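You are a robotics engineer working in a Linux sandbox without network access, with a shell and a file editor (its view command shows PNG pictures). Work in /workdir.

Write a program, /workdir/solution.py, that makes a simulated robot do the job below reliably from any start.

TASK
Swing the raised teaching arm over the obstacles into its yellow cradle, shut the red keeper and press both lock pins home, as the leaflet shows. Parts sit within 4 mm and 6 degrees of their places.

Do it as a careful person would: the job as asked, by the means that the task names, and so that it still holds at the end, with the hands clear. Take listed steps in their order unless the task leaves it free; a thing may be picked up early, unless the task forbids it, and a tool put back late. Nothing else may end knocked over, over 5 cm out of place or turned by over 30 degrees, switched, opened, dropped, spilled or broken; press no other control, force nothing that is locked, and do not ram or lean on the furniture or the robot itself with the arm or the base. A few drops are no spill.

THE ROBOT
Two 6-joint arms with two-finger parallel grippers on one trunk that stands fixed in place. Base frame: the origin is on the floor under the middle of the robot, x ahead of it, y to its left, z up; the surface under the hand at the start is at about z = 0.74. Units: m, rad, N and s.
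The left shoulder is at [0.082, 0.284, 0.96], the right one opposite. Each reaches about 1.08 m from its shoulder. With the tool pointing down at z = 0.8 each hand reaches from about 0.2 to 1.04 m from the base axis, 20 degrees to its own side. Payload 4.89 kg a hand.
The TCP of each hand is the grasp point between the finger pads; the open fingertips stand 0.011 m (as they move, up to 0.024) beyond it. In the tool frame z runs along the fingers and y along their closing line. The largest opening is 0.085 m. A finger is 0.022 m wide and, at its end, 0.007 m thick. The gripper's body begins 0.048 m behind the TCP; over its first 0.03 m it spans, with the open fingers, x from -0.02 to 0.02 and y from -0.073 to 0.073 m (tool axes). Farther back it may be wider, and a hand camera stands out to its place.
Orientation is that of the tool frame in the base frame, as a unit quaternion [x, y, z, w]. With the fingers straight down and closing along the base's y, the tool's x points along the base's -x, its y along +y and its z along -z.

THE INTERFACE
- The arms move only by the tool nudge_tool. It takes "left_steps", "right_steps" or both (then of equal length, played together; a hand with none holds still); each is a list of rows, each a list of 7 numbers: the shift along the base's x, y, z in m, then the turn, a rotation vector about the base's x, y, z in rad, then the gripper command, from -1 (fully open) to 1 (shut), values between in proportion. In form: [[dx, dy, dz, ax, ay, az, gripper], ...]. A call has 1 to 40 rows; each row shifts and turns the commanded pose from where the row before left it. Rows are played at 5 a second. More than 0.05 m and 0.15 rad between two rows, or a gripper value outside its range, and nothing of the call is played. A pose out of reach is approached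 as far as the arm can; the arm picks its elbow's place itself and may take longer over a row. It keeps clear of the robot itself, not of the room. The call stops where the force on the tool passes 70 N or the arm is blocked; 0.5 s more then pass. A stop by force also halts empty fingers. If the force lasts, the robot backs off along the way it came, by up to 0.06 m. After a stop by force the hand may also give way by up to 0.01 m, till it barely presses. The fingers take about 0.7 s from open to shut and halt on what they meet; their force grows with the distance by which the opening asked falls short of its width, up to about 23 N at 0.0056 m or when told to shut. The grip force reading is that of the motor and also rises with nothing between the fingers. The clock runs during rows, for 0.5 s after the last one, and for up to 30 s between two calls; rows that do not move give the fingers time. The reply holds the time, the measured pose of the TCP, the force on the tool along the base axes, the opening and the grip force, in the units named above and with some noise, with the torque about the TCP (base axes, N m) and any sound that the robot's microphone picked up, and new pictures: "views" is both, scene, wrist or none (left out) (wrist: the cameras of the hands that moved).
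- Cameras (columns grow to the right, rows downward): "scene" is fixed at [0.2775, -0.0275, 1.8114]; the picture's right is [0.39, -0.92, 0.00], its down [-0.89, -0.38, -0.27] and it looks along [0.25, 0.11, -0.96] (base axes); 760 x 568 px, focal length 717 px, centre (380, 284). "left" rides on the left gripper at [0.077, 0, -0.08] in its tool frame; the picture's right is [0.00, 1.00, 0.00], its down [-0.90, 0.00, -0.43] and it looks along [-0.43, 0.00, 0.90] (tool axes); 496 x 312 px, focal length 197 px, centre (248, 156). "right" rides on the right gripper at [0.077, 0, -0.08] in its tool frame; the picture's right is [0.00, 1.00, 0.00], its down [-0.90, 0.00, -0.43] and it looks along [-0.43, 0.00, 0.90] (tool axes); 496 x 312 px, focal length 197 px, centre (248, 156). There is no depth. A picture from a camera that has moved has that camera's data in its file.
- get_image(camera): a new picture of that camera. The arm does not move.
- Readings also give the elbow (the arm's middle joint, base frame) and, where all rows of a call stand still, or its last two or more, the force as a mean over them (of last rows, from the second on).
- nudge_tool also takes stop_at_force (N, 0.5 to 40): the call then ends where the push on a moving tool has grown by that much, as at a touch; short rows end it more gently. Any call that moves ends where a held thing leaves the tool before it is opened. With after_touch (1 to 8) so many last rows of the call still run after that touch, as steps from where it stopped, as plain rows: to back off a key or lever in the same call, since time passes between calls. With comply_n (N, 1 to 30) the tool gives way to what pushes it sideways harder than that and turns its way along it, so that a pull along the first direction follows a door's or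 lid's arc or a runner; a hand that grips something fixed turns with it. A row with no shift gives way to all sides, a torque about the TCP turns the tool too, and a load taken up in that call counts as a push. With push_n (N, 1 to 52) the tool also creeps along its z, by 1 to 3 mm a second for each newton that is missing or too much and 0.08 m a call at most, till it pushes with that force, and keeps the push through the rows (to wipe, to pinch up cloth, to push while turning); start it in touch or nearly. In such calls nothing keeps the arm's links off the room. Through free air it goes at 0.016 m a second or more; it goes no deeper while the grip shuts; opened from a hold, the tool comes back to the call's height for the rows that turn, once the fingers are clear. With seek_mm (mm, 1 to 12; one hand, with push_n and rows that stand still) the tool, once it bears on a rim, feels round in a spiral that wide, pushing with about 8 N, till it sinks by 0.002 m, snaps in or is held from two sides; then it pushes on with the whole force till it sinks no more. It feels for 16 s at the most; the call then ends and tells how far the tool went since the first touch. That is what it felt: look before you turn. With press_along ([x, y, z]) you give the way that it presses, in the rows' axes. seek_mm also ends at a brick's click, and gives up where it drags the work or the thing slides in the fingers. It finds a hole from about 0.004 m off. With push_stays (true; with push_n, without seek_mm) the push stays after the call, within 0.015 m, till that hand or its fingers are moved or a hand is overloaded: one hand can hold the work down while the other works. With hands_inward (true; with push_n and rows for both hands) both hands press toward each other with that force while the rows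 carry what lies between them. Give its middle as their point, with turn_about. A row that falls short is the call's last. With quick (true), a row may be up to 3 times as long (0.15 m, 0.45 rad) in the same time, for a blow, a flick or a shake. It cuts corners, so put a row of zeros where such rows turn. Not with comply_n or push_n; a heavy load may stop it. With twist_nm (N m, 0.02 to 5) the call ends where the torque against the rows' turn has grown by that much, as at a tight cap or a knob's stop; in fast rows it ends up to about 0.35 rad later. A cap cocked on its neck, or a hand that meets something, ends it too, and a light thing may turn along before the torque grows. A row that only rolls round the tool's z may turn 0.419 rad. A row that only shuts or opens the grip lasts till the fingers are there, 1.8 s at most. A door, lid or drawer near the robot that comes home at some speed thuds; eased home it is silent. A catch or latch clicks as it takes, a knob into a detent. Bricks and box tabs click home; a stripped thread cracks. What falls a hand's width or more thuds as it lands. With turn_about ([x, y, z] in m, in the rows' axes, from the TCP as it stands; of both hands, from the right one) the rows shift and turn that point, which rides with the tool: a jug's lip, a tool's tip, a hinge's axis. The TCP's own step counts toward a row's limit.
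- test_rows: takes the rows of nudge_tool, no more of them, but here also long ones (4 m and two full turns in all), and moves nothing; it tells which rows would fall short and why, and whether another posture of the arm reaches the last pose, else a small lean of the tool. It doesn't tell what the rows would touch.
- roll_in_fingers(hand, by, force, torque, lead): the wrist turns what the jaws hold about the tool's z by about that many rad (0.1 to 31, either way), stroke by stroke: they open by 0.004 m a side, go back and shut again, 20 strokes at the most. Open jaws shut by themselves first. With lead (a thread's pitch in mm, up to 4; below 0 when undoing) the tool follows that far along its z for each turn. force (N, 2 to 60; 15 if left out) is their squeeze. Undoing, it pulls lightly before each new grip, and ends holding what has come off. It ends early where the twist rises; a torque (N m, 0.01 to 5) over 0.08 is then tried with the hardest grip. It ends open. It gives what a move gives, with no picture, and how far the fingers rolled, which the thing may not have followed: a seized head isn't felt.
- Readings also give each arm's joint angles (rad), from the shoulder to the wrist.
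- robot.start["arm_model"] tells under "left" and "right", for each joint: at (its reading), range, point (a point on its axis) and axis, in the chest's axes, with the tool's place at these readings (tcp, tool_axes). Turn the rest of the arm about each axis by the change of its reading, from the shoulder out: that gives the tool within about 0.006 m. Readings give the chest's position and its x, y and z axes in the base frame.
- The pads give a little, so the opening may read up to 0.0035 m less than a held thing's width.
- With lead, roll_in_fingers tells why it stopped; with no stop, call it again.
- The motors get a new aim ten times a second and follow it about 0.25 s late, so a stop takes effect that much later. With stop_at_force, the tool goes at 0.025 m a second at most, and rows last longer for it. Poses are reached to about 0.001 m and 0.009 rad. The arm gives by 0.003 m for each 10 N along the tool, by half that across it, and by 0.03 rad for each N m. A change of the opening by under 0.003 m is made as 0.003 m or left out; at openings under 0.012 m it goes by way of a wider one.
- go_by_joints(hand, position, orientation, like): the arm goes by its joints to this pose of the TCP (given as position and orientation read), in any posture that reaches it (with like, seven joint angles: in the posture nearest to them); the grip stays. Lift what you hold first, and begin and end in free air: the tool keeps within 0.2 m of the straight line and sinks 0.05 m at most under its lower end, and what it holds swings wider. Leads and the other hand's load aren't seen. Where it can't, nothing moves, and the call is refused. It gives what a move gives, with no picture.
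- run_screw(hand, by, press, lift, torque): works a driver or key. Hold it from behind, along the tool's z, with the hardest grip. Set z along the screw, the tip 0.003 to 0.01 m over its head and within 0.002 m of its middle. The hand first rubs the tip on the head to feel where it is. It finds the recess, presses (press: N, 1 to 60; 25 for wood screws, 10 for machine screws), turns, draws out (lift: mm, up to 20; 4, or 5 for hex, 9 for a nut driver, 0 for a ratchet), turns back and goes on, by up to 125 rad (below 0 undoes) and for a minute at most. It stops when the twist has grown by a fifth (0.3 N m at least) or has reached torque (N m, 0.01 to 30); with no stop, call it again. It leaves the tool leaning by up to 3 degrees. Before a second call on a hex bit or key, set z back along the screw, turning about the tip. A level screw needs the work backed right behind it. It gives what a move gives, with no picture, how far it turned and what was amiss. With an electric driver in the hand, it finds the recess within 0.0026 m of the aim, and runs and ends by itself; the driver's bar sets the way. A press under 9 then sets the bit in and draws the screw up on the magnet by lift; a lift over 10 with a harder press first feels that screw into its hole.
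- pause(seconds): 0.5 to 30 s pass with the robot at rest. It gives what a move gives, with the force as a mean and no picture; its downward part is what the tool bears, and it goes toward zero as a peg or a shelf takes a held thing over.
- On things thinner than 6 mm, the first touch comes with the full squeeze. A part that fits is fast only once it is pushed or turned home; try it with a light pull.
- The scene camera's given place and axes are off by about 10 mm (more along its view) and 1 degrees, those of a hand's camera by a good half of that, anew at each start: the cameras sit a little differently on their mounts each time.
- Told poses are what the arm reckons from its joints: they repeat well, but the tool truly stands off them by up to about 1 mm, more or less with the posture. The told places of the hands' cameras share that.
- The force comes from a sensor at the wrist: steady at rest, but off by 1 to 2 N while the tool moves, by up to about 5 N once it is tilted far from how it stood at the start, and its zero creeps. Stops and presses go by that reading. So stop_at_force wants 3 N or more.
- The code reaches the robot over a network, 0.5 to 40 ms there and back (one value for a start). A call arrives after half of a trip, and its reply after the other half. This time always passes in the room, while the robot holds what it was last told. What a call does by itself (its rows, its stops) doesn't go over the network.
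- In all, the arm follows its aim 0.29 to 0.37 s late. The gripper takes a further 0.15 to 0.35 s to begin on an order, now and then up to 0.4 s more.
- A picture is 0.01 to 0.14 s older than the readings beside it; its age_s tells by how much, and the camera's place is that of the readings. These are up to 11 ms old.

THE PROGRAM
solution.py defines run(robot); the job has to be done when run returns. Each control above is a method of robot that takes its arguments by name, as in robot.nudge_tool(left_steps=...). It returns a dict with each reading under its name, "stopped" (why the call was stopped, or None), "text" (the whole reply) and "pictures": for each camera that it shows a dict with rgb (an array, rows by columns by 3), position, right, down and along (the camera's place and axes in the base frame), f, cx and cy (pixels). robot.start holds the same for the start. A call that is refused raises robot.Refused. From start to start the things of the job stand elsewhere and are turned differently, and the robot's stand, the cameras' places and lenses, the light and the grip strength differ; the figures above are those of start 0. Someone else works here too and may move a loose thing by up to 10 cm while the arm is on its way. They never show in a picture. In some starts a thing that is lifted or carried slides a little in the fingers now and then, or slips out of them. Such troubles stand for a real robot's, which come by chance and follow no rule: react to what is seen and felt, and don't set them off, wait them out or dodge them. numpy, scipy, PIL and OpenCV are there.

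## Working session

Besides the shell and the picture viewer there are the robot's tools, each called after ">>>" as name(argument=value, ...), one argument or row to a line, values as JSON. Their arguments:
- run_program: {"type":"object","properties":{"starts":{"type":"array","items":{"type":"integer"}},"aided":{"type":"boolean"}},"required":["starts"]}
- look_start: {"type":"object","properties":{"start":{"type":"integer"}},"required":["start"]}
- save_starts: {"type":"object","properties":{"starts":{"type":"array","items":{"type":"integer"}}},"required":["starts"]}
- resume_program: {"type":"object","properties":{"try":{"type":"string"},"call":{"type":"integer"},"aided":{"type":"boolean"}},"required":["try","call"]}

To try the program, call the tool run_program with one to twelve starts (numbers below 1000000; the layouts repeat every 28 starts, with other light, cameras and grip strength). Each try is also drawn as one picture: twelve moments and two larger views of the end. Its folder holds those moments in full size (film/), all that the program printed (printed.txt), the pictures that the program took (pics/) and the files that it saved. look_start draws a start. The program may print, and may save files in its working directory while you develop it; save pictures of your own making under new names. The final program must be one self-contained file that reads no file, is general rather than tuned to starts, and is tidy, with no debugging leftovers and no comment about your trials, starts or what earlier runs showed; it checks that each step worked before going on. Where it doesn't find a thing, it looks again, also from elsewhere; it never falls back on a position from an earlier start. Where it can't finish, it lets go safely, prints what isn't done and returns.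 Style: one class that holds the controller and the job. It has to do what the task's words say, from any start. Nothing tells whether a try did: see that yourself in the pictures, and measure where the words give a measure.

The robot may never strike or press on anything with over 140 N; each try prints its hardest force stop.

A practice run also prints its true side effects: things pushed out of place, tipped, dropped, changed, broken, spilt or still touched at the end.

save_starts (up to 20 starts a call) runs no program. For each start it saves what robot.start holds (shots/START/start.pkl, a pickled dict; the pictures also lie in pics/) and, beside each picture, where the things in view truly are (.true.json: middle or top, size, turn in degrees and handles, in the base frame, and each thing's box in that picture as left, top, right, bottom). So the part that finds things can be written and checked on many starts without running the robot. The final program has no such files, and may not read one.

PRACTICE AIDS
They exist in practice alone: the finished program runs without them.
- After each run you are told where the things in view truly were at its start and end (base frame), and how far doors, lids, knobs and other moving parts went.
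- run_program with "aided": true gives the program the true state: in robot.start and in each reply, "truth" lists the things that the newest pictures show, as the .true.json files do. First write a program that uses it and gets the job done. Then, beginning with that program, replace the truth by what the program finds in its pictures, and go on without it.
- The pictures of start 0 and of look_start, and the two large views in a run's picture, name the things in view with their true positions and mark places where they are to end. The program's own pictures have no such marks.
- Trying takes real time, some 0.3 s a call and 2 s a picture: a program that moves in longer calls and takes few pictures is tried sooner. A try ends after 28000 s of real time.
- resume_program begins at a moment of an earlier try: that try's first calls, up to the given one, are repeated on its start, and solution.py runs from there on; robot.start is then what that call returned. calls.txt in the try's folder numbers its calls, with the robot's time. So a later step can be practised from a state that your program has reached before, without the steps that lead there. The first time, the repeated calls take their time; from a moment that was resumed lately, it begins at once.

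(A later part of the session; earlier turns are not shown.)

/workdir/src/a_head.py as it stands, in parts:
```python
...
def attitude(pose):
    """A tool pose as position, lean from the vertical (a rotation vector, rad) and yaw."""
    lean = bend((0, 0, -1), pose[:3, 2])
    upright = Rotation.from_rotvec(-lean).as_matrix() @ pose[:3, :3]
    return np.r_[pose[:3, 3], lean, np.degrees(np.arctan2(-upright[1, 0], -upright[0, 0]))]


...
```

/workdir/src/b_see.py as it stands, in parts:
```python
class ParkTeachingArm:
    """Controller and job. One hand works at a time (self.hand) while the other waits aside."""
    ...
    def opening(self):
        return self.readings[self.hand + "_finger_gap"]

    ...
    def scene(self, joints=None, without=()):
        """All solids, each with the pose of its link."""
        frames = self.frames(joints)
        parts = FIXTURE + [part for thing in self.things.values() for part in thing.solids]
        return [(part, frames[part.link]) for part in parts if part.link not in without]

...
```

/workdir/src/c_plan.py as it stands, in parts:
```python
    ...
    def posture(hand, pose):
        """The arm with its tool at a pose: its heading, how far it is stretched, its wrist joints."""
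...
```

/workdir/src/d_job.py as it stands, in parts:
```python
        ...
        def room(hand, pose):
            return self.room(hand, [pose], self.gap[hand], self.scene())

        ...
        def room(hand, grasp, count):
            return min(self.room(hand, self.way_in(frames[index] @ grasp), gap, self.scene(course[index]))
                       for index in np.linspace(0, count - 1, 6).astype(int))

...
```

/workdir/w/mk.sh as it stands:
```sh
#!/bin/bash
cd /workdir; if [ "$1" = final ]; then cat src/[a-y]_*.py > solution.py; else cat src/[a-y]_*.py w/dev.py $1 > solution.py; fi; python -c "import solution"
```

>>> resume_program(
  try="020_start34",
  call=313,
  aided=true,
)

```text
start 34: the program ran to its end; ended at 685 s after 78 calls; force stops 0; side effects: none; picture: runs/030_start34/film.png
truly, at the start (base frame, m): lock pin middle [0.592, 0.276, 0.763], turned 53.0 degrees; lock pin middle [0.598, -0.386, 0.763], turned 43.0 degrees; teaching arm hand middle [0.589, 0.232, 0.909], turned to -42.0 degrees (shut 0.0, open -42.0); teaching arm forearm middle [0.626, 0.13, 0.906], turned to 28.0 degrees (shut 0.0, open 28.0); teaching arm upper link middle [0.657, 0.045, 0.869], turned to 16.0 degrees (shut 0.0, open 16.0); wooden pillar middle [0.5, 0.14, 0.782], turned -110.0 degrees; pin holder middle [0.69, 0.31, 0.753], turned -90.0 degrees; teaching arm turntable middle [0.674, 0.011, 0.786], turned to -160.0 degrees (shut 0.0, open -160.0); marker cone middle [0.49, 0.02, 0.792], turned -78.0 degrees; keeper bar middle [0.706, -0.22, 0.832], turned to 90.0 degrees (shut 0.0, open 90.0); pin holder middle [0.69, -0.41, 0.753], turned -90.0 degrees; green cylinder middle [0.5, -0.1, 0.775], turned -90.0 degrees
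truly, at the end (base frame, m): lock pin middle [0.614, 0.01, 0.777], turned -137.0 degrees; lock pin middle [0.648, -0.218, 0.833], turned 158.0 degrees; wooden pillar middle [0.5, 0.14, 0.782], turned -110.0 degrees
truly, parts that move: teaching arm hand turns from 0 (shut) to -42 (open) degrees: -42 at the start, -42 to 1.8 on the way, 1.8 at the end; teaching arm forearm turns from 0 (shut) to 28 (open) degrees: 28 at the start, -0.3 to 28 on the way, -0.3 at the end; teaching arm upper link turns from 0 (shut) to 16 (open) degrees: 16 at the start, -0.4 to 16 on the way, -0.4 at the end; teaching arm turntable turns from 0 (shut) to -160 (open) degrees: -160 at the start, -160 to -0 on the way, -0 at the end; keeper bar turns from 0 (shut) to 90 (open) degrees: 90 at the start, 0 to 90 on the way, 0.1 at the end
```

>>> resume_program(
  try="020_start74",
  call=272,
  aided=true,
)

```text
start 74: the program ran to its end; ended at 578 s after 58 calls; force stops 0; side effects: none; picture: runs/031_start74/film.png
truly, at the start (base frame, m): lock pin middle [0.563, 0.275, 0.763], turned 133.0 degrees; lock pin middle [0.612, -0.316, 0.763], turned -60.0 degrees; teaching arm hand middle [0.439, 0.132, 0.909], turned to -42.0 degrees (shut 0.0, open -42.0); teaching arm forearm middle [0.476, 0.03, 0.906], turned to 28.0 degrees (shut 0.0, open 28.0); keeper bar middle [0.556, -0.32, 0.832], turned to 90.0 degrees (shut 0.0, open 90.0); teaching arm upper link middle [0.507, -0.055, 0.869], turned to 16.0 degrees (shut 0.0, open 16.0); pin holder middle [0.54, 0.21, 0.753], turned -90.0 degrees; leaflet middle [0.805, -0.155, 0.873], turned -95.0 degrees; pin holder middle [0.54, -0.51, 0.753], turned -90.0 degrees; wooden pillar middle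 [0.35, 0.04, 0.782], turned -110.0 degrees; teaching arm turntable middle [0.524, -0.088, 0.786], turned to -160.0 degrees (shut 0.0, open -160.0); masking tape middle [0.8, -0.59, 0.752], turned -83.0 degrees
truly, at the end (base frame, m): lock pin middle [0.464, -0.09, 0.777], turned 138.0 degrees; lock pin middle [0.498, -0.318, 0.833], turned -129.0 degrees; pin holder middle [0.54, 0.21, 0.753], turned -90.0 degrees; pin holder middle [0.54, -0.51, 0.753], turned -90.0 degrees; wooden pillar middle [0.35, 0.04, 0.782], turned -110.0 degrees
truly, parts that move: teaching arm hand turns from 0 (shut) to -42 (open) degrees: -42 at the start, -42 to -0.5 on the way, -0.5 at the end; teaching arm forearm turns from 0 (shut) to 28 (open) degrees: 28 at the start, -1.3 to 28 on the way, -1.3 at the end; keeper bar turns from 0 (shut) to 90 (open) degrees: 90 at the start, 0 to 90 on the way, 0 at the end; teaching arm upper link turns from 0 (shut) to 16 (open) degrees: 16 at the start, 1 to 16 on the way, 1 at the end; teaching arm turntable turns from 0 (shut) to -160 (open) degrees: -160 at the start, -160 to 0.1 on the way, 0.1 at the end
```

```bash
cd /workdir && w/mk.sh final && cp solution.py w/final_032.py && md5sum solution.py && wc -l solution.py && grep -n -i "truth\|open(\|pickle\|imwrite\|debug\|trial\|layout\|todo" solution.py; grep -n "print(" solution.py; grep -n "^class " solution.py; awk 'length>120' solution.py
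```

```text
a4ec24be0edaeedb102a5617401542bb  solution.py
1511 solution.py
1488:                print(f"Trying again, as {trouble}.")
1503:            print("The teaching arm is parked and locked.")
1505:            print(f"Giving up, as {trouble}. Not done: {', '.join(name for name, _, _ in steps)}.")
289:class ParkTeachingArm:
```

>>> run_program(
  starts=[2815,2818,2819,2820,2821,2822,2823,2824,2825,2826],
)

```text
start 2815: the program ran to its end; ended at 491 s after 308 calls; force stops 0; side effects: none; picture: runs/032_start2815/film.png
truly, at the start (base frame, m): lock pin middle [0.602, 0.263, 0.763], turned 81.0 degrees; lock pin middle [0.566, -0.296, 0.763], turned -174.0 degrees; teaching arm hand middle [0.589, 0.182, 0.909], turned to -42.0 degrees (shut 0.0, open -42.0); teaching arm forearm middle [0.626, 0.08, 0.906], turned to 28.0 degrees (shut 0.0, open 28.0); teaching arm upper link middle [0.657, -0.005, 0.869], turned to 16.0 degrees (shut 0.0, open 16.0); wooden pillar middle [0.5, 0.09, 0.782], turned -110.0 degrees; keeper bar middle [0.706, -0.27, 0.832], turned to 90.0 degrees (shut 0.0, open 90.0); marker cone middle [0.49, -0.03, 0.792], turned -78.0 degrees; teaching arm turntable middle [0.674, -0.039, 0.786], turned to -160.0 degrees (shut 0.0, open -160.0); pin holder middle [0.69, 0.26, 0.753], turned -90.0 degrees; green cylinder middle [0.5, -0.15, 0.775], turned -90.0 degrees; pin holder middle [0.69, -0.46, 0.753], turned -90.0 degrees; leaflet middle [0.849, -0.006, 0.873], turned -78.0 degrees
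truly, at the end (base frame, m): lock pin middle [0.614, -0.04, 0.777], turned 143.0 degrees; lock pin middle [0.648, -0.268, 0.833], turned -174.0 degrees; wooden pillar middle [0.5, 0.09, 0.782], turned -110.0 degrees
truly, parts that move: teaching arm hand turns from 0 (shut) to -42 (open) degrees: -42 at the start, -42.5 to -0.1 on the way, -0.1 at the end; teaching arm forearm turns from 0 (shut) to 28 (open) degrees: 28 at the start, 0.8 to 28.8 on the way, 0.9 at the end; teaching arm upper link turns from 0 (shut) to 16 (open) degrees: 16 at the start, -0.7 to 16 on the way, -0.7 at the end; keeper bar turns from 0 (shut) to 90 (open) degrees: 90 at the start, -0 to 90.3 on the way, 0.1 at the end; teaching arm turntable turns from 0 (shut) to -160 (open) degrees: -160 at the start, -160 to 0.1 on the way, -0.1 at the end
Trying again, as the pin has slipped out of its grip.
The teaching arm is parked and locked.

start 2818: the program ran to its end; ended at 402 s after 225 calls; force stops 0; side effects: none; picture: runs/032_start2818/film.png
truly, at the start (base frame, m): lock pin middle [0.563, 0.275, 0.763], turned 133.0 degrees; lock pin middle [0.612, -0.316, 0.763], turned -60.0 degrees; keeper bar middle [0.556, -0.32, 0.832], turned to 90.0 degrees (shut 0.0, open 90.0); teaching arm hand middle [0.439, 0.132, 0.909], turned to -42.0 degrees (shut 0.0, open -42.0); teaching arm forearm middle [0.476, 0.03, 0.906], turned to 28.0 degrees (shut 0.0, open 28.0); leaflet middle [0.805, -0.155, 0.873], turned -95.0 degrees; pin holder middle [0.54, -0.51, 0.753], turned -90.0 degrees; pin holder middle [0.54, 0.21, 0.753], turned -90.0 degrees; masking tape middle [0.8, -0.59, 0.752], turned -83.0 degrees; teaching arm upper link middle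 [0.507, -0.055, 0.869], turned to 16.0 degrees (shut 0.0, open 16.0); notebook middle [0.8, 0.29, 0.746], turned -97.0 degrees; teaching arm turntable middle [0.524, -0.088, 0.786], turned to -160.0 degrees (shut 0.0, open -160.0); wooden pillar middle [0.35, 0.04, 0.782], turned -110.0 degrees
truly, at the end (base frame, m): lock pin middle [0.464, -0.09, 0.777], turned 103.0 degrees; lock pin middle [0.498, -0.318, 0.833], turned -75.0 degrees; pin holder middle [0.54, -0.51, 0.753], turned -90.0 degrees; wooden pillar middle [0.35, 0.04, 0.782], turned -110.0 degrees
truly, parts that move: keeper bar turns from 0 (shut) to 90 (open) degrees: 90 at the start, -0 to 90.6 on the way, 0.6 at the end; teaching arm hand turns from 0 (shut) to -42 (open) degrees: -42 at the start, -42.5 to 0.1 on the way, -0.1 at the end; teaching arm forearm turns from 0 (shut) to 28 (open) degrees: 28 at the start, -0.9 to 28 on the way, -0.8 at the end; teaching arm upper link turns from 0 (shut) to 16 (open) degrees: 16 at the start, 0.4 to 16.4 on the way, 0.4 at the end; teaching arm turntable turns from 0 (shut) to -160 (open) degrees: -160 at the start, -160.1 to 0.2 on the way, 0.1 at the end
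The teaching arm is parked and locked.

start 2819: the program ran to its end; ended at 376 s after 222 calls; force stops 0; side effects: none; picture: runs/032_start2819/film.png
truly, at the start (base frame, m): lock pin middle [0.569, 0.141, 0.763], turned -69.0 degrees; lock pin middle [0.743, -0.103, 0.763], turned -44.0 degrees; teaching arm hand middle [0.589, 0.232, 0.909], turned to -42.0 degrees (shut 0.0, open -42.0); teaching arm forearm middle [0.626, 0.13, 0.906], turned to 28.0 degrees (shut 0.0, open 28.0); teaching arm upper link middle [0.657, 0.045, 0.869], turned to 16.0 degrees (shut 0.0, open 16.0); keeper bar middle [0.706, -0.22, 0.832], turned to 90.0 degrees (shut 0.0, open 90.0); pin holder middle [0.69, 0.31, 0.753], turned -90.0 degrees; wooden pillar middle [0.5, 0.14, 0.782], turned -110.0 degrees; pin holder middle [0.69, -0.41, 0.753], turned -90.0 degrees; teaching arm turntable middle [0.674, 0.012, 0.786], turned to -160.0 degrees (shut 0.0, open -160.0); marker cone middle [0.49, 0.02, 0.792], turned -78.0 degrees; leaflet middle [0.893, -0.162, 0.873], turned -93.0 degrees; green cylinder middle [0.5, -0.1, 0.775], turned -90.0 degrees; notebook middle [0.95, 0.39, 0.746], turned -97.0 degrees
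truly, at the end (base frame, m): lock pin middle [0.614, 0.01, 0.777], turned -69.0 degrees; lock pin middle [0.648, -0.218, 0.833], turned -89.0 degrees; wooden pillar middle [0.5, 0.14, 0.782], turned -110.0 degrees
truly, parts that move: teaching arm hand turns from 0 (shut) to -42 (open) degrees: -42 at the start, -42.5 to 0.5 on the way, -0.1 at the end; teaching arm forearm turns from 0 (shut) to 28 (open) degrees: 28 at the start, 0.7 to 28 on the way, 0.8 at the end; teaching arm upper link turns from 0 (shut) to 16 (open) degrees: 16 at the start, -0.6 to 16 on the way, -0.6 at the end; keeper bar turns from 0 (shut) to 90 (open) degrees: 90 at the start, -0 to 90.9 on the way, 0.2 at the end; teaching arm turntable turns from 0 (shut) to -160 (open) degrees: -160 at the start, -160 to 0.4 on the way, 0 at the end
The teaching arm is parked and locked.

start 2820: the program ran to its end; ended at 379 s after 223 calls; force stops 0; side effects: none; picture: runs/032_start2820/film.png
truly, at the start (base frame, m): lock pin middle [0.502, 0.32, 0.763], turned 56.0 degrees; lock pin middle [0.484, -0.163, 0.763], turned -47.0 degrees; teaching arm forearm middle [0.476, 0.33, 0.906], turned to 28.0 degrees (shut 0.0, open 28.0); teaching arm hand middle [0.439, 0.432, 0.909], turned to -42.0 degrees (shut 0.0, open -42.0); keeper bar middle [0.556, -0.02, 0.832], turned to 90.0 degrees (shut 0.0, open 90.0); teaching arm upper link middle [0.507, 0.245, 0.869], turned to 16.0 degrees (shut 0.0, open 16.0); pin holder middle [0.54, -0.21, 0.753], turned -90.0 degrees; leaflet middle [0.746, 0.01, 0.873], turned -94.0 degrees; teaching arm turntable middle [0.524, 0.211, 0.786], turned to -160.0 degrees (shut 0.0, open -160.0); pin holder middle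 [0.54, 0.51, 0.753], turned -90.0 degrees; wooden pillar middle [0.35, 0.34, 0.782], turned -110.0 degrees; green cylinder middle [0.35, 0.1, 0.775], turned -90.0 degrees; marker cone middle [0.34, 0.22, 0.792], turned -78.0 degrees; masking tape middle [0.8, -0.29, 0.752], turned -83.0 degrees
truly, at the end (base frame, m): lock pin middle [0.464, 0.21, 0.777], turned 41.0 degrees; lock pin middle [0.498, -0.018, 0.833], turned -32.0 degrees; pin holder middle [0.54, 0.51, 0.753], turned -90.0 degrees; pin holder middle [0.54, -0.21, 0.753], turned -90.0 degrees; wooden pillar middle [0.35, 0.34, 0.782], turned -110.0 degrees
truly, parts that move: teaching arm forearm turns from 0 (shut) to 28 (open) degrees: 28 at the start, 0.1 to 28 on the way, 0.2 at the end; teaching arm hand turns from 0 (shut) to -42 (open) degrees: -42 at the start, -42.5 to 2.6 on the way, 2.6 at the end; keeper bar turns from 0 (shut) to 90 (open) degrees: 90 at the start, -0 to 90.3 on the way, 0.2 at the end; teaching arm upper link turns from 0 (shut) to 16 (open) degrees: 16 at the start, -0.8 to 17 on the way, -0.8 at the end; teaching arm turntable turns from 0 (shut) to -160 (open) degrees: -160 at the start, -160 to 0.3 on the way, -0.1 at the end
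The teaching arm is parked and locked.

start 2821: the program ran to its end; ended at 376 s after 223 calls; force stops 0; side effects: none; picture: runs/032_start2821/film.png
truly, at the start (base frame, m): lock pin middle [0.649, 0.239, 0.763], turned 13.0 degrees; lock pin middle [0.507, -0.465, 0.763], turned 179.0 degrees; teaching arm forearm middle [0.526, 0.18, 0.906], turned to 28.0 degrees (shut 0.0, open 28.0); teaching arm hand middle [0.489, 0.282, 0.909], turned to -42.0 degrees (shut 0.0, open -42.0); teaching arm upper link middle [0.557, 0.095, 0.869], turned to 16.0 degrees (shut 0.0, open 16.0); pin holder middle [0.59, -0.36, 0.753], turned -90.0 degrees; teaching arm turntable middle [0.574, 0.061, 0.786], turned to -160.0 degrees (shut 0.0, open -160.0); wooden pillar middle [0.4, 0.19, 0.782], turned -110.0 degrees; keeper bar middle [0.606, -0.17, 0.832], turned to 90.0 degrees (shut 0.0, open 90.0); marker cone middle [0.39, 0.07, 0.792], turned -78.0 degrees; masking tape middle [0.85, -0.44, 0.752], turned -83.0 degrees; pin holder middle [0.59, 0.36, 0.753], turned -90.0 degrees; green cylinder middle [0.4, -0.05, 0.775], turned -90.0 degrees; leaflet middle [0.816, -0.017, 0.873], turned -73.0 degrees
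truly, at the end (base frame, m): lock pin middle [0.514, 0.06, 0.777], turned -17.0 degrees; lock pin middle [0.548, -0.168, 0.833], turned -136.0 degrees; pin holder middle [0.59, 0.36, 0.753], turned -90.0 degrees; pin holder middle [0.59, -0.36, 0.753], turned -90.0 degrees; wooden pillar middle [0.4, 0.19, 0.782], turned -110.0 degrees
truly, parts that move: teaching arm forearm turns from 0 (shut) to 28 (open) degrees: 28 at the start, 0.6 to 28.2 on the way, 0.8 at the end; teaching arm hand turns from 0 (shut) to -42 (open) degrees: -42 at the start, -42.5 to -0.5 on the way, -0.6 at the end; teaching arm upper link turns from 0 (shut) to 16 (open) degrees: 16 at the start, -0.4 to 16.1 on the way, -0.4 at the end; teaching arm turntable turns from 0 (shut) to -160 (open) degrees: -160 at the start, -160 to 0.2 on the way, -0 at the end; keeper bar turns from 0 (shut) to 90 (open) degrees: 90 at the start, -0 to 90 on the way, 0.2 at the end
The teaching arm is parked and locked.

start 2822: the program ran to its end; ended at 552 s after 323 calls; force stops 0; side effects: none; picture: runs/032_start2822/film.png
truly, at the start (base frame, m): lock pin middle [0.879, -0.474, 0.763], turned 13.0 degrees; teaching arm hand middle [0.639, 0.282, 0.909], turned to -42.0 degrees (shut 0.0, open -42.0); teaching arm forearm middle [0.676, 0.18, 0.906], turned to 28.0 degrees (shut 0.0, open 28.0); wooden pillar middle [0.55, 0.19, 0.782], turned -110.0 degrees; teaching arm upper link middle [0.707, 0.095, 0.869], turned to 16.0 degrees (shut 0.0, open 16.0); keeper bar middle [0.756, -0.17, 0.832], turned to 90.0 degrees (shut 0.0, open 90.0); marker cone middle [0.54, 0.07, 0.792], turned -78.0 degrees; pin holder middle [0.74, -0.36, 0.753], turned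 -90.0 degrees; teaching arm turntable middle [0.724, 0.061, 0.786], turned to -160.0 degrees (shut 0.0, open -160.0); green cylinder middle [0.55, -0.05, 0.775], turned -90.0 degrees; pin holder middle [0.74, 0.36, 0.753], turned -90.0 degrees
truly, at the end (base frame, m): lock pin middle [0.664, 0.06, 0.777], turned 38.0 degrees; lock pin middle [0.698, -0.168, 0.833], turned 42.0 degrees
truly, parts that move: teaching arm hand turns from 0 (shut) to -42 (open) degrees: -42 at the start, -42.5 to 1.4 on the way, 1 at the end; teaching arm forearm turns from 0 (shut) to 28 (open) degrees: 28 at the start, -0.1 to 28.3 on the way, -0.1 at the end; teaching arm upper link turns from 0 (shut) to 16 (open) degrees: 16 at the start, -0.3 to 16.7 on the way, -0.3 at the end; keeper bar turns from 0 (shut) to 90 (open) degrees: 90 at the start, -0 to 90 on the way, 0 at the end; teaching arm turntable turns from 0 (shut) to -160 (open) degrees: -160 at the start, -160 to 0.3 on the way, 0.3 at the end
Trying again, as the pin has slipped out of its grip.
Trying again, as the pin has slipped out of its grip.
The teaching arm is parked and locked.

start 2823: the program ran to its end; ended at 389 s after 225 calls; force stops 0; side effects: none; picture: runs/032_start2823/film.png
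truly, at the start (base frame, m): lock pin middle [0.848, 0.126, 0.763], turned -45.0 degrees; lock pin middle [0.647, -0.457, 0.763], turned 59.0 degrees; teaching arm hand middle [0.639, 0.232, 0.909], turned to -42.0 degrees (shut 0.0, open -42.0); teaching arm forearm middle [0.676, 0.131, 0.906], turned to 28.0 degrees (shut 0.0, open 28.0); keeper bar middle [0.756, -0.22, 0.832], turned to 90.0 degrees (shut 0.0, open 90.0); teaching arm upper link middle [0.707, 0.045, 0.869], turned to 16.0 degrees (shut 0.0, open 16.0); pin holder middle [0.74, -0.41, 0.753], turned -90.0 degrees; green cylinder middle [0.55, -0.1, 0.775], turned -90.0 degrees; wooden pillar middle [0.55, 0.14, 0.782], turned -110.0 degrees; marker cone middle [0.54, 0.02, 0.792], turned -78.0 degrees; teaching arm turntable middle [0.724, 0.012, 0.786], turned to -160.0 degrees (shut 0.0, open -160.0); pin holder middle [0.74, 0.31, 0.753], turned -90.0 degrees
truly, at the end (base frame, m): lock pin middle [0.664, 0.01, 0.777], turned -60.0 degrees; lock pin middle [0.698, -0.218, 0.833], turned 74.0 degrees
truly, parts that move: teaching arm hand turns from 0 (shut) to -42 (open) degrees: -42 at the start, -42.5 to 0.7 on the way, 0.7 at the end; teaching arm forearm turns from 0 (shut) to 28 (open) degrees: 28 at the start, -1.5 to 28.4 on the way, -1.2 at the end; keeper bar turns from 0 (shut) to 90 (open) degrees: 90 at the start, -0 to 90.5 on the way, -0 at the end; teaching arm upper link turns from 0 (shut) to 16 (open) degrees: 16 at the start, 0.4 to 16 on the way, 0.4 at the end; teaching arm turntable turns from 0 (shut) to -160 (open) degrees: -160 at the start, -160 to 0.3 on the way, -0.1 at the end
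The teaching arm is parked and locked.

start 2824: the program ran to its end; ended at 433 s after 250 calls; force stops 0; side effects: none; picture: runs/032_start2824/film.png
truly, at the start (base frame, m): lock pin middle [0.828, 0.473, 0.763], turned 134.0 degrees; lock pin middle [0.631, -0.192, 0.763], turned -100.0 degrees; teaching arm hand middle [0.689, 0.332, 0.909], turned to -42.0 degrees (shut 0.0, open -42.0); teaching arm forearm middle [0.726, 0.23, 0.906], turned to 28.0 degrees (shut 0.0, open 28.0); green cylinder middle [0.6, 0.0, 0.775], turned -90.0 degrees; wooden pillar middle [0.6, 0.24, 0.782], turned -110.0 degrees; keeper bar middle [0.806, -0.12, 0.832], turned to 90.0 degrees (shut 0.0, open 90.0); teaching arm upper link middle [0.757, 0.145, 0.869], turned to 16.0 degrees (shut 0.0, open 16.0); marker cone middle [0.59, 0.12, 0.792], turned -78.0 degrees; pin holder middle [0.79, -0.31, 0.753], turned -90.0 degrees; teaching arm turntable middle [0.774, 0.111, 0.786], turned to -160.0 degrees (shut 0.0, open -160.0); pin holder middle [0.79, 0.41, 0.753], turned -90.0 degrees
truly, at the end (base frame, m): lock pin middle [0.714, 0.11, 0.777], turned 103.0 degrees; lock pin middle [0.748, -0.119, 0.833], turned -99.0 degrees
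truly, parts that move: teaching arm hand turns from 0 (shut) to -42 (open) degrees: -42 at the start, -42.5 to 0.7 on the way, 0.3 at the end; teaching arm forearm turns from 0 (shut) to 28 (open) degrees: 28 at the start, 0.1 to 28 on the way, 0.3 at the end; keeper bar turns from 0 (shut) to 90 (open) degrees: 90 at the start, -0 to 90.2 on the way, -0 at the end; teaching arm upper link turns from 0 (shut) to 16 (open) degrees: 16 at the start, -0.4 to 16.4 on the way, -0.4 at the end; teaching arm turntable turns from 0 (shut) to -160 (open) degrees: -160 at the start, -160 to 0.3 on the way, 0.1 at the end
The teaching arm is parked and locked.

start 2825: the program ran to its end; ended at 386 s after 223 calls; force stops 0; side effects: none; picture: runs/032_start2825/film.png
truly, at the start (base frame, m): lock pin middle [0.547, 0.383, 0.763], turned 54.0 degrees; lock pin middle [0.651, -0.179, 0.763], turned -18.0 degrees; teaching arm hand middle [0.489, 0.182, 0.909], turned to -42.0 degrees (shut 0.0, open -42.0); keeper bar middle [0.606, -0.27, 0.832], turned to 90.0 degrees (shut 0.0, open 90.0); teaching arm forearm middle [0.526, 0.08, 0.906], turned to 28.0 degrees (shut 0.0, open 28.0); teaching arm upper link middle [0.557, -0.005, 0.869], turned to 16.0 degrees (shut 0.0, open 16.0); green cylinder middle [0.4, -0.15, 0.775], turned -90.0 degrees; pin holder middle [0.59, 0.26, 0.753], turned -90.0 degrees; pin holder middle [0.59, -0.46, 0.753], turned -90.0 degrees; teaching arm turntable middle [0.574, -0.039, 0.786], turned to -160.0 degrees (shut 0.0, open -160.0); wooden pillar middle [0.4, 0.09, 0.782], turned -110.0 degrees; marker cone middle [0.39, -0.03, 0.792], turned -78.0 degrees; leaflet middle [0.836, 0.005, 0.873], turned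 -94.0 degrees
truly, at the end (base frame, m): lock pin middle [0.514, -0.04, 0.777], turned 10.0 degrees; lock pin middle [0.548, -0.269, 0.833], turned -92.0 degrees; pin holder middle [0.59, 0.26, 0.753], turned -90.0 degrees; pin holder middle [0.59, -0.46, 0.753], turned -90.0 degrees; wooden pillar middle [0.4, 0.09, 0.782], turned -110.0 degrees
truly, parts that move: teaching arm hand turns from 0 (shut) to -42 (open) degrees: -42 at the start, -42.5 to -0.2 on the way, -0.2 at the end; keeper bar turns from 0 (shut) to 90 (open) degrees: 90 at the start, -0 to 90.3 on the way, 0.4 at the end; teaching arm forearm turns from 0 (shut) to 28 (open) degrees: 28 at the start, -0.1 to 28.4 on the way, -0.1 at the end; teaching arm upper link turns from 0 (shut) to 16 (open) degrees: 16 at the start, 0 to 16.2 on the way, -0 at the end; teaching arm turntable turns from 0 (shut) to -160 (open) degrees: -160 at the start, -160 to 0.2 on the way, 0.2 at the end
The teaching arm is parked and locked.

start 2826: the program ran to its end; ended at 386 s after 222 calls; force stops 0; side effects: none; picture: runs/032_start2826/film.png
truly, at the start (base frame, m): lock pin middle [0.567, 0.149, 0.763], turned 146.0 degrees; lock pin middle [0.539, -0.305, 0.763], turned 44.0 degrees; teaching arm forearm middle [0.576, 0.13, 0.906], turned to 28.0 degrees (shut 0.0, open 28.0); teaching arm hand middle [0.539, 0.232, 0.909], turned to -42.0 degrees (shut 0.0, open -42.0); teaching arm upper link middle [0.607, 0.045, 0.869], turned to 16.0 degrees (shut 0.0, open 16.0); wooden pillar middle [0.45, 0.14, 0.782], turned -110.0 degrees; keeper bar middle [0.656, -0.22, 0.832], turned to 90.0 degrees (shut 0.0, open 90.0); teaching arm turntable middle [0.624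, 0.011, 0.786], turned to -160.0 degrees (shut 0.0, open -160.0); marker cone middle [0.44, 0.02, 0.792], turned -78.0 degrees; pin holder middle [0.64, -0.41, 0.753], turned -90.0 degrees; pin holder middle [0.64, 0.31, 0.753], turned -90.0 degrees; green cylinder middle [0.45, -0.1, 0.775], turned -90.0 degrees; leaflet middle [0.829, -0.01, 0.873], turned -82.0 degrees
truly, at the end (base frame, m): lock pin middle [0.564, 0.01, 0.777], turned 100.0 degrees; lock pin middle [0.598, -0.218, 0.833], turned 43.0 degrees; wooden pillar middle [0.45, 0.14, 0.782], turned -110.0 degrees; pin holder middle [0.64, 0.31, 0.753], turned -90.0 degrees
truly, parts that move: teaching arm forearm turns from 0 (shut) to 28 (open) degrees: 28 at the start, 0.1 to 28.7 on the way, 1.7 at the end; teaching arm hand turns from 0 (shut) to -42 (open) degrees: -42 at the start, -42.5 to 0.4 on the way, -0.4 at the end; teaching arm upper link turns from 0 (shut) to 16 (open) degrees: 16 at the start, -0.7 to 16.1 on the way, -0.7 at the end; keeper bar turns from 0 (shut) to 90 (open) degrees: 90 at the start, -0 to 90.7 on the way, 0.1 at the end; teaching arm turntable turns from 0 (shut) to -160 (open) degrees: -160 at the start, -160 to 0.1 on the way, -0.2 at the end
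The teaching arm is parked and locked.
```

>>> run_program(
  starts=[56000,56001,56002,56003,56004,56005,56006,56007],
)

```text
start 56000: the program ran to its end; ended at 386 s after 223 calls; force stops 0; side effects: none; picture: runs/033_start56000/film.png
truly, at the start (base frame, m): lock pin middle [0.699, 0.518, 0.763], turned 125.0 degrees; lock pin middle [0.622, -0.283, 0.763], turned 75.0 degrees; teaching arm hand middle [0.589, 0.332, 0.909], turned to -42.0 degrees (shut 0.0, open -42.0); keeper bar middle [0.706, -0.12, 0.832], turned to 90.0 degrees (shut 0.0, open 90.0); teaching arm forearm middle [0.626, 0.23, 0.906], turned to 28.0 degrees (shut 0.0, open 28.0); pin holder middle [0.69, 0.41, 0.753], turned -90.0 degrees; green cylinder middle [0.5, 0.0, 0.775], turned -90.0 degrees; teaching arm upper link middle [0.657, 0.145, 0.869], turned to 16.0 degrees (shut 0.0, open 16.0); pin holder middle [0.69, -0.31, 0.753], turned -90.0 degrees; wooden pillar middle [0.5, 0.24, 0.782], turned -110.0 degrees; teaching arm turntable middle [0.674, 0.111, 0.786], turned to -160.0 degrees (shut 0.0, open -160.0); marker cone middle [0.49, 0.12, 0.792], turned -78.0 degrees; notebook middle [0.95, 0.49, 0.746], turned -97.0 degrees; leaflet middle [0.927, 0.05, 0.873], turned -76.0 degrees
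truly, at the end (base frame, m): lock pin middle [0.614, 0.11, 0.777], turned 103.0 degrees; lock pin middle [0.648, -0.118, 0.833], turned 90.0 degrees
truly, parts that move: teaching arm hand turns from 0 (shut) to -42 (open) degrees: -42 at the start, -42.5 to 1.1 on the way, 0.7 at the end; keeper bar turns from 0 (shut) to 90 (open) degrees: 90 at the start, -0 to 90.2 on the way, 0 at the end; teaching arm forearm turns from 0 (shut) to 28 (open) degrees: 28 at the start, 0.9 to 28 on the way, 1.3 at the end; teaching arm upper link turns from 0 (shut) to 16 (open) degrees: 16 at the start, -1.1 to 16.5 on the way, -1.1 at the end; teaching arm turntable turns from 0 (shut) to -160 (open) degrees: -160 at the start, -160 to 0.5 on the way, 0.1 at the end
The teaching arm is parked and locked.

start 56001: the program ran to its end; ended at 503 s after 285 calls; force stops 0; side effects: none; picture: runs/033_start56001/film.png
truly, at the start (base frame, m): lock pin middle [0.766, 0.374, 0.763], turned 18.0 degrees; lock pin middle [0.867, -0.03, 0.763], turned 76.0 degrees; teaching arm hand middle [0.689, 0.232, 0.909], turned to -42.0 degrees (shut 0.0, open -42.0); teaching arm forearm middle [0.726, 0.13, 0.906], turned to 28.0 degrees (shut 0.0, open 28.0); green cylinder middle [0.6, -0.1, 0.775], turned -90.0 degrees; pin holder middle [0.79, 0.31, 0.753], turned -90.0 degrees; wooden pillar middle [0.6, 0.14, 0.782], turned -110.0 degrees; teaching arm upper link middle [0.757, 0.045, 0.869], turned to 16.0 degrees (shut 0.0, open 16.0); marker cone middle [0.59, 0.02, 0.792], turned -78.0 degrees; keeper bar middle [0.806, -0.22, 0.832], turned to 90.0 degrees (shut 0.0, open 90.0); teaching arm turntable middle [0.774, 0.011, 0.786], turned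 to -160.0 degrees (shut 0.0, open -160.0)
truly, at the end (base frame, m): lock pin middle [0.714, 0.01, 0.777], turned -5.0 degrees; lock pin middle [0.748, -0.219, 0.833], turned 124.0 degrees
truly, parts that move: teaching arm hand turns from 0 (shut) to -42 (open) degrees: -42 at the start, -42.5 to 1.3 on the way, 0.5 at the end; teaching arm forearm turns from 0 (shut) to 28 (open) degrees: 28 at the start, -0.1 to 29.1 on the way, -0 at the end; teaching arm upper link turns from 0 (shut) to 16 (open) degrees: 16 at the start, -0.2 to 16.3 on the way, -0.2 at the end; keeper bar turns from 0 (shut) to 90 (open) degrees: 90 at the start, -0 to 90.2 on the way, 0.6 at the end; teaching arm turntable turns from 0 (shut) to -160 (open) degrees: -160 at the start, -160 to 0.2 on the way, 0.1 at the end
Trying again, as there is no free way.
Trying again, as there is no free way.
The teaching arm is parked and locked.

start 56002: the program ran to its end; ended at 460 s after 274 calls; force stops 0; side effects: none; picture: runs/033_start56002/film.png
truly, at the start (base frame, m): lock pin middle [0.791, 0.29, 0.763], turned -20.0 degrees; lock pin middle [0.901, -0.267, 0.763], turned 23.0 degrees; teaching arm hand middle [0.689, 0.382, 0.909], turned to -42.0 degrees (shut 0.0, open -42.0); teaching arm forearm middle [0.726, 0.28, 0.906], turned to 28.0 degrees (shut 0.0, open 28.0); teaching arm upper link middle [0.757, 0.195, 0.869], turned to 16.0 degrees (shut 0.0, open 16.0); wooden pillar middle [0.6, 0.29, 0.782], turned -110.0 degrees; marker cone middle [0.59, 0.17, 0.792], turned -78.0 degrees; teaching arm turntable middle [0.774, 0.161, 0.786], turned to -160.0 degrees (shut 0.0, open -160.0); pin holder middle [0.79, 0.46, 0.753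], turned -90.0 degrees; green cylinder middle [0.6, 0.05, 0.775], turned -90.0 degrees; keeper bar middle [0.806, -0.07, 0.832], turned to 90.0 degrees (shut 0.0, open 90.0); pin holder middle [0.79, -0.26, 0.753], turned -90.0 degrees
truly, at the end (base frame, m): lock pin middle [0.714, 0.16, 0.777], turned -35.0 degrees; lock pin middle [0.748, -0.068, 0.833], turned 39.0 degrees
truly, parts that move: teaching arm hand turns from 0 (shut) to -42 (open) degrees: -42 at the start, -42.8 to 1.7 on the way, 1.2 at the end; teaching arm forearm turns from 0 (shut) to 28 (open) degrees: 28 at the start, 0.2 to 28.5 on the way, 0.5 at the end; teaching arm upper link turns from 0 (shut) to 16 (open) degrees: 16 at the start, -0.7 to 16.3 on the way, -0.7 at the end; teaching arm turntable turns from 0 (shut) to -160 (open) degrees: -160 at the start, -160 to 0 on the way, -0 at the end; keeper bar turns from 0 (shut) to 90 (open) degrees: 90 at the start, -0 to 91.2 on the way, 0.3 at the end
The teaching arm is parked and locked.

start 56003: the program ran to its end; ended at 398 s after 243 calls; force stops 0; side effects: none; picture: runs/033_start56003/film.png
truly, at the start (base frame, m): lock pin middle [0.645, 0.189, 0.763], turned -172.0 degrees; lock pin middle [0.529, -0.223, 0.763], turned -47.0 degrees; teaching arm forearm middle [0.626, 0.18, 0.906], turned to 28.0 degrees (shut 0.0, open 28.0); teaching arm hand middle [0.589, 0.282, 0.909], turned to -42.0 degrees (shut 0.0, open -42.0); teaching arm upper link middle [0.657, 0.095, 0.869], turned to 16.0 degrees (shut 0.0, open 16.0); wooden pillar middle [0.5, 0.19, 0.782], turned -110.0 degrees; marker cone middle [0.49, 0.07, 0.792], turned -78.0 degrees; teaching arm turntable middle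 [0.674, 0.061, 0.786], turned to -160.0 degrees (shut 0.0, open -160.0); keeper bar middle [0.706, -0.17, 0.832], turned to 90.0 degrees (shut 0.0, open 90.0); green cylinder middle [0.5, -0.05, 0.775], turned -90.0 degrees; pin holder middle [0.69, 0.36, 0.753], turned -90.0 degrees; pin holder middle [0.69, -0.36, 0.753], turned -90.0 degrees; leaflet middle [0.873, 0.061, 0.873], turned -104.0 degrees
truly, at the end (base frame, m): lock pin middle [0.614, 0.06, 0.777], turned 158.0 degrees; lock pin middle [0.648, -0.168, 0.833], turned -46.0 degrees; wooden pillar middle [0.5, 0.19, 0.782], turned -110.0 degrees
truly, parts that move: teaching arm forearm turns from 0 (shut) to 28 (open) degrees: 28 at the start, -0.6 to 28 on the way, -0.3 at the end; teaching arm hand turns from 0 (shut) to -42 (open) degrees: -42 at the start, -42.7 to 0.7 on the way, 0.2 at the end; teaching arm upper link turns from 0 (shut) to 16 (open) degrees: 16 at the start, 0 to 16.5 on the way, 0 at the end; teaching arm turntable turns from 0 (shut) to -160 (open) degrees: -160 at the start, -160 to 0.3 on the way, 0.3 at the end; keeper bar turns from 0 (shut) to 90 (open) degrees: 90 at the start, -0 to 90 on the way, 0.4 at the end
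The teaching arm is parked and locked.

start 56004: the program ran to its end; ended at 393 s after 223 calls; force stops 0; side effects: none; picture: runs/033_start56004/film.png
truly, at the start (base frame, m): lock pin middle [0.662, 0.364, 0.763], turned -7.0 degrees; lock pin middle [0.47, -0.288, 0.763], turned -32.0 degrees; teaching arm forearm middle [0.526, 0.18, 0.906], turned to 28.0 degrees (shut 0.0, open 28.0); teaching arm hand middle [0.489, 0.282, 0.909], turned to -42.0 degrees (shut 0.0, open -42.0); teaching arm upper link middle [0.557, 0.095, 0.869], turned to 16.0 degrees (shut 0.0, open 16.0); keeper bar middle [0.606, -0.17, 0.832], turned to 90.0 degrees (shut 0.0, open 90.0); pin holder middle [0.59, -0.36, 0.753], turned -90.0 degrees; wooden pillar middle [0.4, 0.19, 0.782], turned -110.0 degrees; teaching arm turntable middle [0.574, 0.061, 0.786], turned to -160.0 degrees (shut 0.0, open -160.0); marker cone middle [0.39, 0.07, 0.792], turned -78.0 degrees; pin holder middle [0.59, 0.36, 0.753], turned -90.0 degrees; green cylinder middle [0.4, -0.05, 0.775], turned -90.0 degrees; leaflet middle [0.825, 0.01, 0.873], turned -98.0 degrees; masking tape middle [0.85, -0.44, 0.752], turned -83.0 degrees
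truly, at the end (base frame, m): lock pin middle [0.514, 0.06, 0.777], turned -37.0 degrees; lock pin middle [0.548, -0.168, 0.833], turned -17.0 degrees; pin holder middle [0.59, 0.36, 0.753], turned -90.0 degrees; pin holder middle [0.59, -0.36, 0.753], turned -90.0 degrees; wooden pillar middle [0.4, 0.19, 0.782], turned -110.0 degrees
truly, parts that move: teaching arm forearm turns from 0 (shut) to 28 (open) degrees: 28 at the start, -0.6 to 28 on the way, -0.5 at the end; teaching arm hand turns from 0 (shut) to -42 (open) degrees: -42 at the start, -42.5 to 0.5 on the way, 0.1 at the end; teaching arm upper link turns from 0 (shut) to 16 (open) degrees: 16 at the start, 0.2 to 16.4 on the way, 0.2 at the end; keeper bar turns from 0 (shut) to 90 (open) degrees: 90 at the start, -0 to 90 on the way, 0.1 at the end; teaching arm turntable turns from 0 (shut) to -160 (open) degrees: -160 at the start, -160 to 0.4 on the way, 0 at the end
The teaching arm is parked and locked.

start 56005: the program ran to its end; ended at 378 s after 223 calls; force stops 0; side effects: none; picture: runs/033_start56005/film.png
truly, at the start (base frame, m): lock pin middle [0.665, 0.26, 0.763], turned -48.0 degrees; lock pin middle [0.541, -0.273, 0.763], turned -90.0 degrees; teaching arm forearm middle [0.576, 0.18, 0.906], turned to 28.0 degrees (shut 0.0, open 28.0); teaching arm hand middle [0.539, 0.282, 0.909], turned to -42.0 degrees (shut 0.0, open -42.0); teaching arm upper link middle [0.607, 0.095, 0.869], turned to 16.0 degrees (shut 0.0, open 16.0); keeper bar middle [0.656, -0.17, 0.832], turned to 90.0 degrees (shut 0.0, open 90.0); teaching arm turntable middle [0.624, 0.061, 0.786], turned to -160.0 degrees (shut 0.0, open -160.0); pin holder middle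 [0.64, -0.36, 0.753], turned -90.0 degrees; leaflet middle [0.831, 0.083, 0.873], turned -100.0 degrees; pin holder middle [0.64, 0.36, 0.753], turned -90.0 degrees; wooden pillar middle [0.45, 0.19, 0.782], turned -110.0 degrees; green cylinder middle [0.45, -0.05, 0.775], turned -90.0 degrees; marker cone middle [0.44, 0.07, 0.792], turned -78.0 degrees
truly, at the end (base frame, m): lock pin middle [0.564, 0.06, 0.777], turned -62.0 degrees; lock pin middle [0.598, -0.168, 0.833], turned -74.0 degrees; wooden pillar middle [0.45, 0.19, 0.782], turned -110.0 degrees; pin holder middle [0.64, 0.36, 0.753], turned -90.0 degrees
truly, parts that move: teaching arm forearm turns from 0 (shut) to 28 (open) degrees: 28 at the start, -0.6 to 29.4 on the way, -0.5 at the end; teaching arm hand turns from 0 (shut) to -42 (open) degrees: -42 at the start, -42.5 to 1.4 on the way, 0.7 at the end; teaching arm upper link turns from 0 (shut) to 16 (open) degrees: 16 at the start, 0 to 16.3 on the way, 0 at the end; keeper bar turns from 0 (shut) to 90 (open) degrees: 90 at the start, -0 to 90 on the way, 0.1 at the end; teaching arm turntable turns from 0 (shut) to -160 (open) degrees: -160 at the start, -160 to 0.4 on the way, 0.1 at the end
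The teaching arm is parked and locked.

start 56006: the program ran to its end; ended at 381 s after 225 calls; force stops 0; side effects: none; picture: runs/033_start56006/film.png
truly, at the start (base frame, m): lock pin middle [0.592, 0.276, 0.763], turned 53.0 degrees; lock pin middle [0.598, -0.386, 0.763], turned 43.0 degrees; teaching arm hand middle [0.589, 0.232, 0.909], turned to -42.0 degrees (shut 0.0, open -42.0); teaching arm forearm middle [0.626, 0.13, 0.906], turned to 28.0 degrees (shut 0.0, open 28.0); keeper bar middle [0.706, -0.22, 0.832], turned to 90.0 degrees (shut 0.0, open 90.0); teaching arm upper link middle [0.657, 0.045, 0.869], turned to 16.0 degrees (shut 0.0, open 16.0); pin holder middle [0.69, -0.41, 0.753], turned -90.0 degrees; leaflet middle [0.855, -0.168, 0.873], turned -94.0 degrees; wooden pillar middle [0.5, 0.14, 0.782], turned -110.0 degrees; marker cone middle [0.49, 0.02, 0.792], turned -78.0 degrees; green cylinder middle [0.5, -0.1, 0.775], turned -90.0 degrees; teaching arm turntable middle [0.674, 0.012, 0.786], turned to -160.0 degrees (shut 0.0, open -160.0); pin holder middle [0.69, 0.31, 0.753], turned -90.0 degrees; masking tape middle [0.95, -0.49, 0.752], turned -83.0 degrees
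truly, at the end (base frame, m): lock pin middle [0.614, 0.01, 0.777], turned 23.0 degrees; lock pin middle [0.648, -0.218, 0.833], turned 58.0 degrees
truly, parts that move: teaching arm hand turns from 0 (shut) to -42 (open) degrees: -42 at the start, -42.5 to -0.6 on the way, -0.8 at the end; teaching arm forearm turns from 0 (shut) to 28 (open) degrees: 28 at the start, -0.1 to 28.8 on the way, -0 at the end; keeper bar turns from 0 (shut) to 90 (open) degrees: 90 at the start, -0 to 91.2 on the way, 0 at the end; teaching arm upper link turns from 0 (shut) to 16 (open) degrees: 16 at the start, 0.2 to 16.3 on the way, 0.2 at the end; teaching arm turntable turns from 0 (shut) to -160 (open) degrees: -160 at the start, -160 to 0.2 on the way, -0 at the end
The teaching arm is parked and locked.

start 56007: the program ran to its end; ended at 480 s after 288 calls; force stops 0; side effects: none; picture: runs/033_start56007/film.png
truly, at the start (base frame, m): lock pin middle [0.639, 0.154, 0.763], turned -104.0 degrees; lock pin middle [0.709, -0.212, 0.763], turned -20.0 degrees; teaching arm forearm middle [0.526, 0.18, 0.906], turned to 28.0 degrees (shut 0.0, open 28.0); teaching arm hand middle [0.489, 0.282, 0.909], turned to -42.0 degrees (shut 0.0, open -42.0); keeper bar middle [0.606, -0.17, 0.832], turned to 90.0 degrees (shut 0.0, open 90.0); teaching arm upper link middle [0.557, 0.095, 0.869], turned to 16.0 degrees (shut 0.0, open 16.0); pin holder middle [0.59, -0.36, 0.753], turned -90.0 degrees; wooden pillar middle [0.4, 0.19, 0.782], turned -110.0 degrees; teaching arm turntable middle [0.574, 0.061, 0.786], turned to -160.0 degrees (shut 0.0, open -160.0); green cylinder middle [0.4, -0.05, 0.775], turned -90.0 degrees; marker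 cone middle [0.39, 0.07, 0.792], turned -78.0 degrees; pin holder middle [0.59, 0.36, 0.753], turned -90.0 degrees; leaflet middle [0.783, 0.074, 0.873], turned -88.0 degrees
truly, at the end (base frame, m): lock pin middle [0.514, 0.06, 0.777], turned -119.0 degrees; lock pin middle [0.548, -0.168, 0.833], turned -7.0 degrees; pin holder middle [0.59, -0.36, 0.753], turned -90.0 degrees; wooden pillar middle [0.4, 0.19, 0.782], turned -110.0 degrees
truly, parts that move: teaching arm forearm turns from 0 (shut) to 28 (open) degrees: 28 at the start, -0.3 to 28 on the way, 0.4 at the end; teaching arm hand turns from 0 (shut) to -42 (open) degrees: -42 at the start, -42.5 to 3.1 on the way, 2.2 at the end; keeper bar turns from 0 (shut) to 90 (open) degrees: 90 at the start, -0 to 90.2 on the way, 0 at the end; teaching arm upper link turns from 0 (shut) to 16 (open) degrees: 16 at the start, -0.9 to 16.3 on the way, -0.9 at the end; teaching arm turntable turns from 0 (shut) to -160 (open) degrees: -160 at the start, -160 to 0.4 on the way, 0.1 at the end
The teaching arm is parked and locked.
```

```bash
cd /workdir && cat > w/x_way.py <<'EOF'

_route = ParkTeachingArm.route
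def route(s, goal):
    try: return _route(s, goal)
    except InterruptedError:
        start, sc = s.aim[s.hand], s.scene()
        print('NOWAY', s.hand, attitude(start).round(3).tolist(), attitude(goal).round(3).tolist(), [round(float(s.room(s.hand,[p],s.opening(),sc,s.held)),4) for p in (start,goal)], [round(float(s.posture(s.hand,p).stretch),3) for p in (start,goal)], s.held is not None)
        pickle.dump({k: v for k, v in vars(s).items() if k in ('hand','plate','mount','joints','things','aim','held','gap','blocked')} | {'goal': goal, 'open': s.opening()}, open(f'noway{len(s.blocked)}.pkl', 'wb'))
        raise
ParkTeachingArm.route = route
EOF
w/mk.sh w/x_way.py
```

```text
(no output)
```

>>> run_program(
  starts=[56001],
  aided=true,
)

```text
start 56001: the program ran to its end; ended at 477 s after 277 calls; force stops 0; side effects: none; picture: runs/034_start56001/film.png
truly, at the start (base frame, m): lock pin middle [0.766, 0.374, 0.763], turned 18.0 degrees; lock pin middle [0.867, -0.03, 0.763], turned 76.0 degrees; teaching arm hand middle [0.689, 0.232, 0.909], turned to -42.0 degrees (shut 0.0, open -42.0); teaching arm forearm middle [0.726, 0.13, 0.906], turned to 28.0 degrees (shut 0.0, open 28.0); green cylinder middle [0.6, -0.1, 0.775], turned -90.0 degrees; pin holder middle [0.79, 0.31, 0.753], turned -90.0 degrees; wooden pillar middle [0.6, 0.14, 0.782], turned -110.0 degrees; teaching arm upper link middle [0.757, 0.045, 0.869], turned to 16.0 degrees (shut 0.0, open 16.0); marker cone middle [0.59, 0.02, 0.792], turned -78.0 degrees; keeper bar middle [0.806, -0.22, 0.832], turned to 90.0 degrees (shut 0.0, open 90.0); teaching arm turntable middle [0.774, 0.011, 0.786], turned to -160.0 degrees (shut 0.0, open -160.0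)
truly, at the end (base frame, m): lock pin middle [0.714, 0.01, 0.777], turned -33.0 degrees; lock pin middle [0.748, -0.218, 0.833], turned 41.0 degrees
truly, parts that move: teaching arm hand turns from 0 (shut) to -42 (open) degrees: -42 at the start, -42.5 to -0.1 on the way, -0.8 at the end; teaching arm forearm turns from 0 (shut) to 28 (open) degrees: 28 at the start, 1.5 to 28.1 on the way, 1.7 at the end; teaching arm upper link turns from 0 (shut) to 16 (open) degrees: 16 at the start, -1 to 16.3 on the way, -1 at the end; keeper bar turns from 0 (shut) to 90 (open) degrees: 90 at the start, -0 to 90.7 on the way, 0 at the end; teaching arm turntable turns from 0 (shut) to -160 (open) degrees: -160 at the start, -160 to 0.2 on the way, 0 at the end
```

```bash
cd /workdir && python w/log.py 034 | cut -c1-900; grep -B7 NOWAY runs/034_start56001/log.txt | grep -v "view\|fit_" | cut -c1-240; ls runs/034_start56001
```

```text
034_start56001 survey D0 D3 D2 D1 D4 pick STOP#164: the held thing left the tool; the comm |the pin has slipped out of its grip. recover search_pins pick insert d6.6 d14.9 press !snap#203 pick insert |NOWAY left [0.867, -0.016, 0.839, -0.271, 0.007, 0.0, -89.918] [0.745, -0.215, 0.904, -0.185, -0.185, -0.0, -45.0] [0.0254, 0.022] [0.787, 0.78] True |there is no free way. recover put_aside STOP#227: the held thing left the tool; the comm |the pin has slipped out of its grip. recover search_pins pick insert <held 4.9,20.2,60> d5.4 d12.9 press !snap#268 |DONE |calls 277 pics 46 cpu 19
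   #221 365s l [97.0, -31.6, 62.7] lean [-15.0, -0.0] yaw -90.0 F [-0.7, 0.3, 0.1] gap 30.0  [0.0, -1.0, 1.7, -0.8, 0.0] ([2.0, 0.0, 41.0], 0)
   #222 366s l [96.9, -33.8, 53.0] lean [-15.0, -0.0] yaw -90.0 F [-0.5, 0.4, 0.0] gap 30.0  [0.0, -1.0, 1.7, -0.8, 0.0] ([2.0, 0.0, 31.0], 0)
   #223 368s l [97.1, -34.7, 49.0] lean [-15.0, 0.0] yaw -90.0 F [-0.8, 0.0, 0.2] gap 30.0  [0.0, -1.0, 1.7, -0.8, 0.0] ([1.0, 0.0, 27.0], 0)
   #224 369s l [97.1, -34.8, 49.2] lean [-15.0, 0.0] yaw -90.0 F [-1.0, 0.3, 0.6] gap 18.0  [0.0, -1.0, 1.7, -0.8, 0.0] ([2.0, 0.0, 27.0], 1)
   #225 372s l [97.4, -26.1, 98.2] lean [-16.0, 0.0] yaw -90.0 F [-1.0, 0.2, -0.1] gap 18.0  [0.0, -1.0, 1.7, -0.8, 0.0] ([2.0, -0.0, 27.0], 1)
>> insert keeper
NOWAY left [0.867, -0.016, 0.839, -0.271, 0.007, 0.0, -89.918] [0.745, -0.215, 0.904, -0.185, -0.185, -0.0, -45.0] [0.0254, 0.022] [0.787, 0.78] True
calls.txt
film
film.png
log.txt
noway4.pkl
pics
printed.txt
solution.py
views.pkl
```

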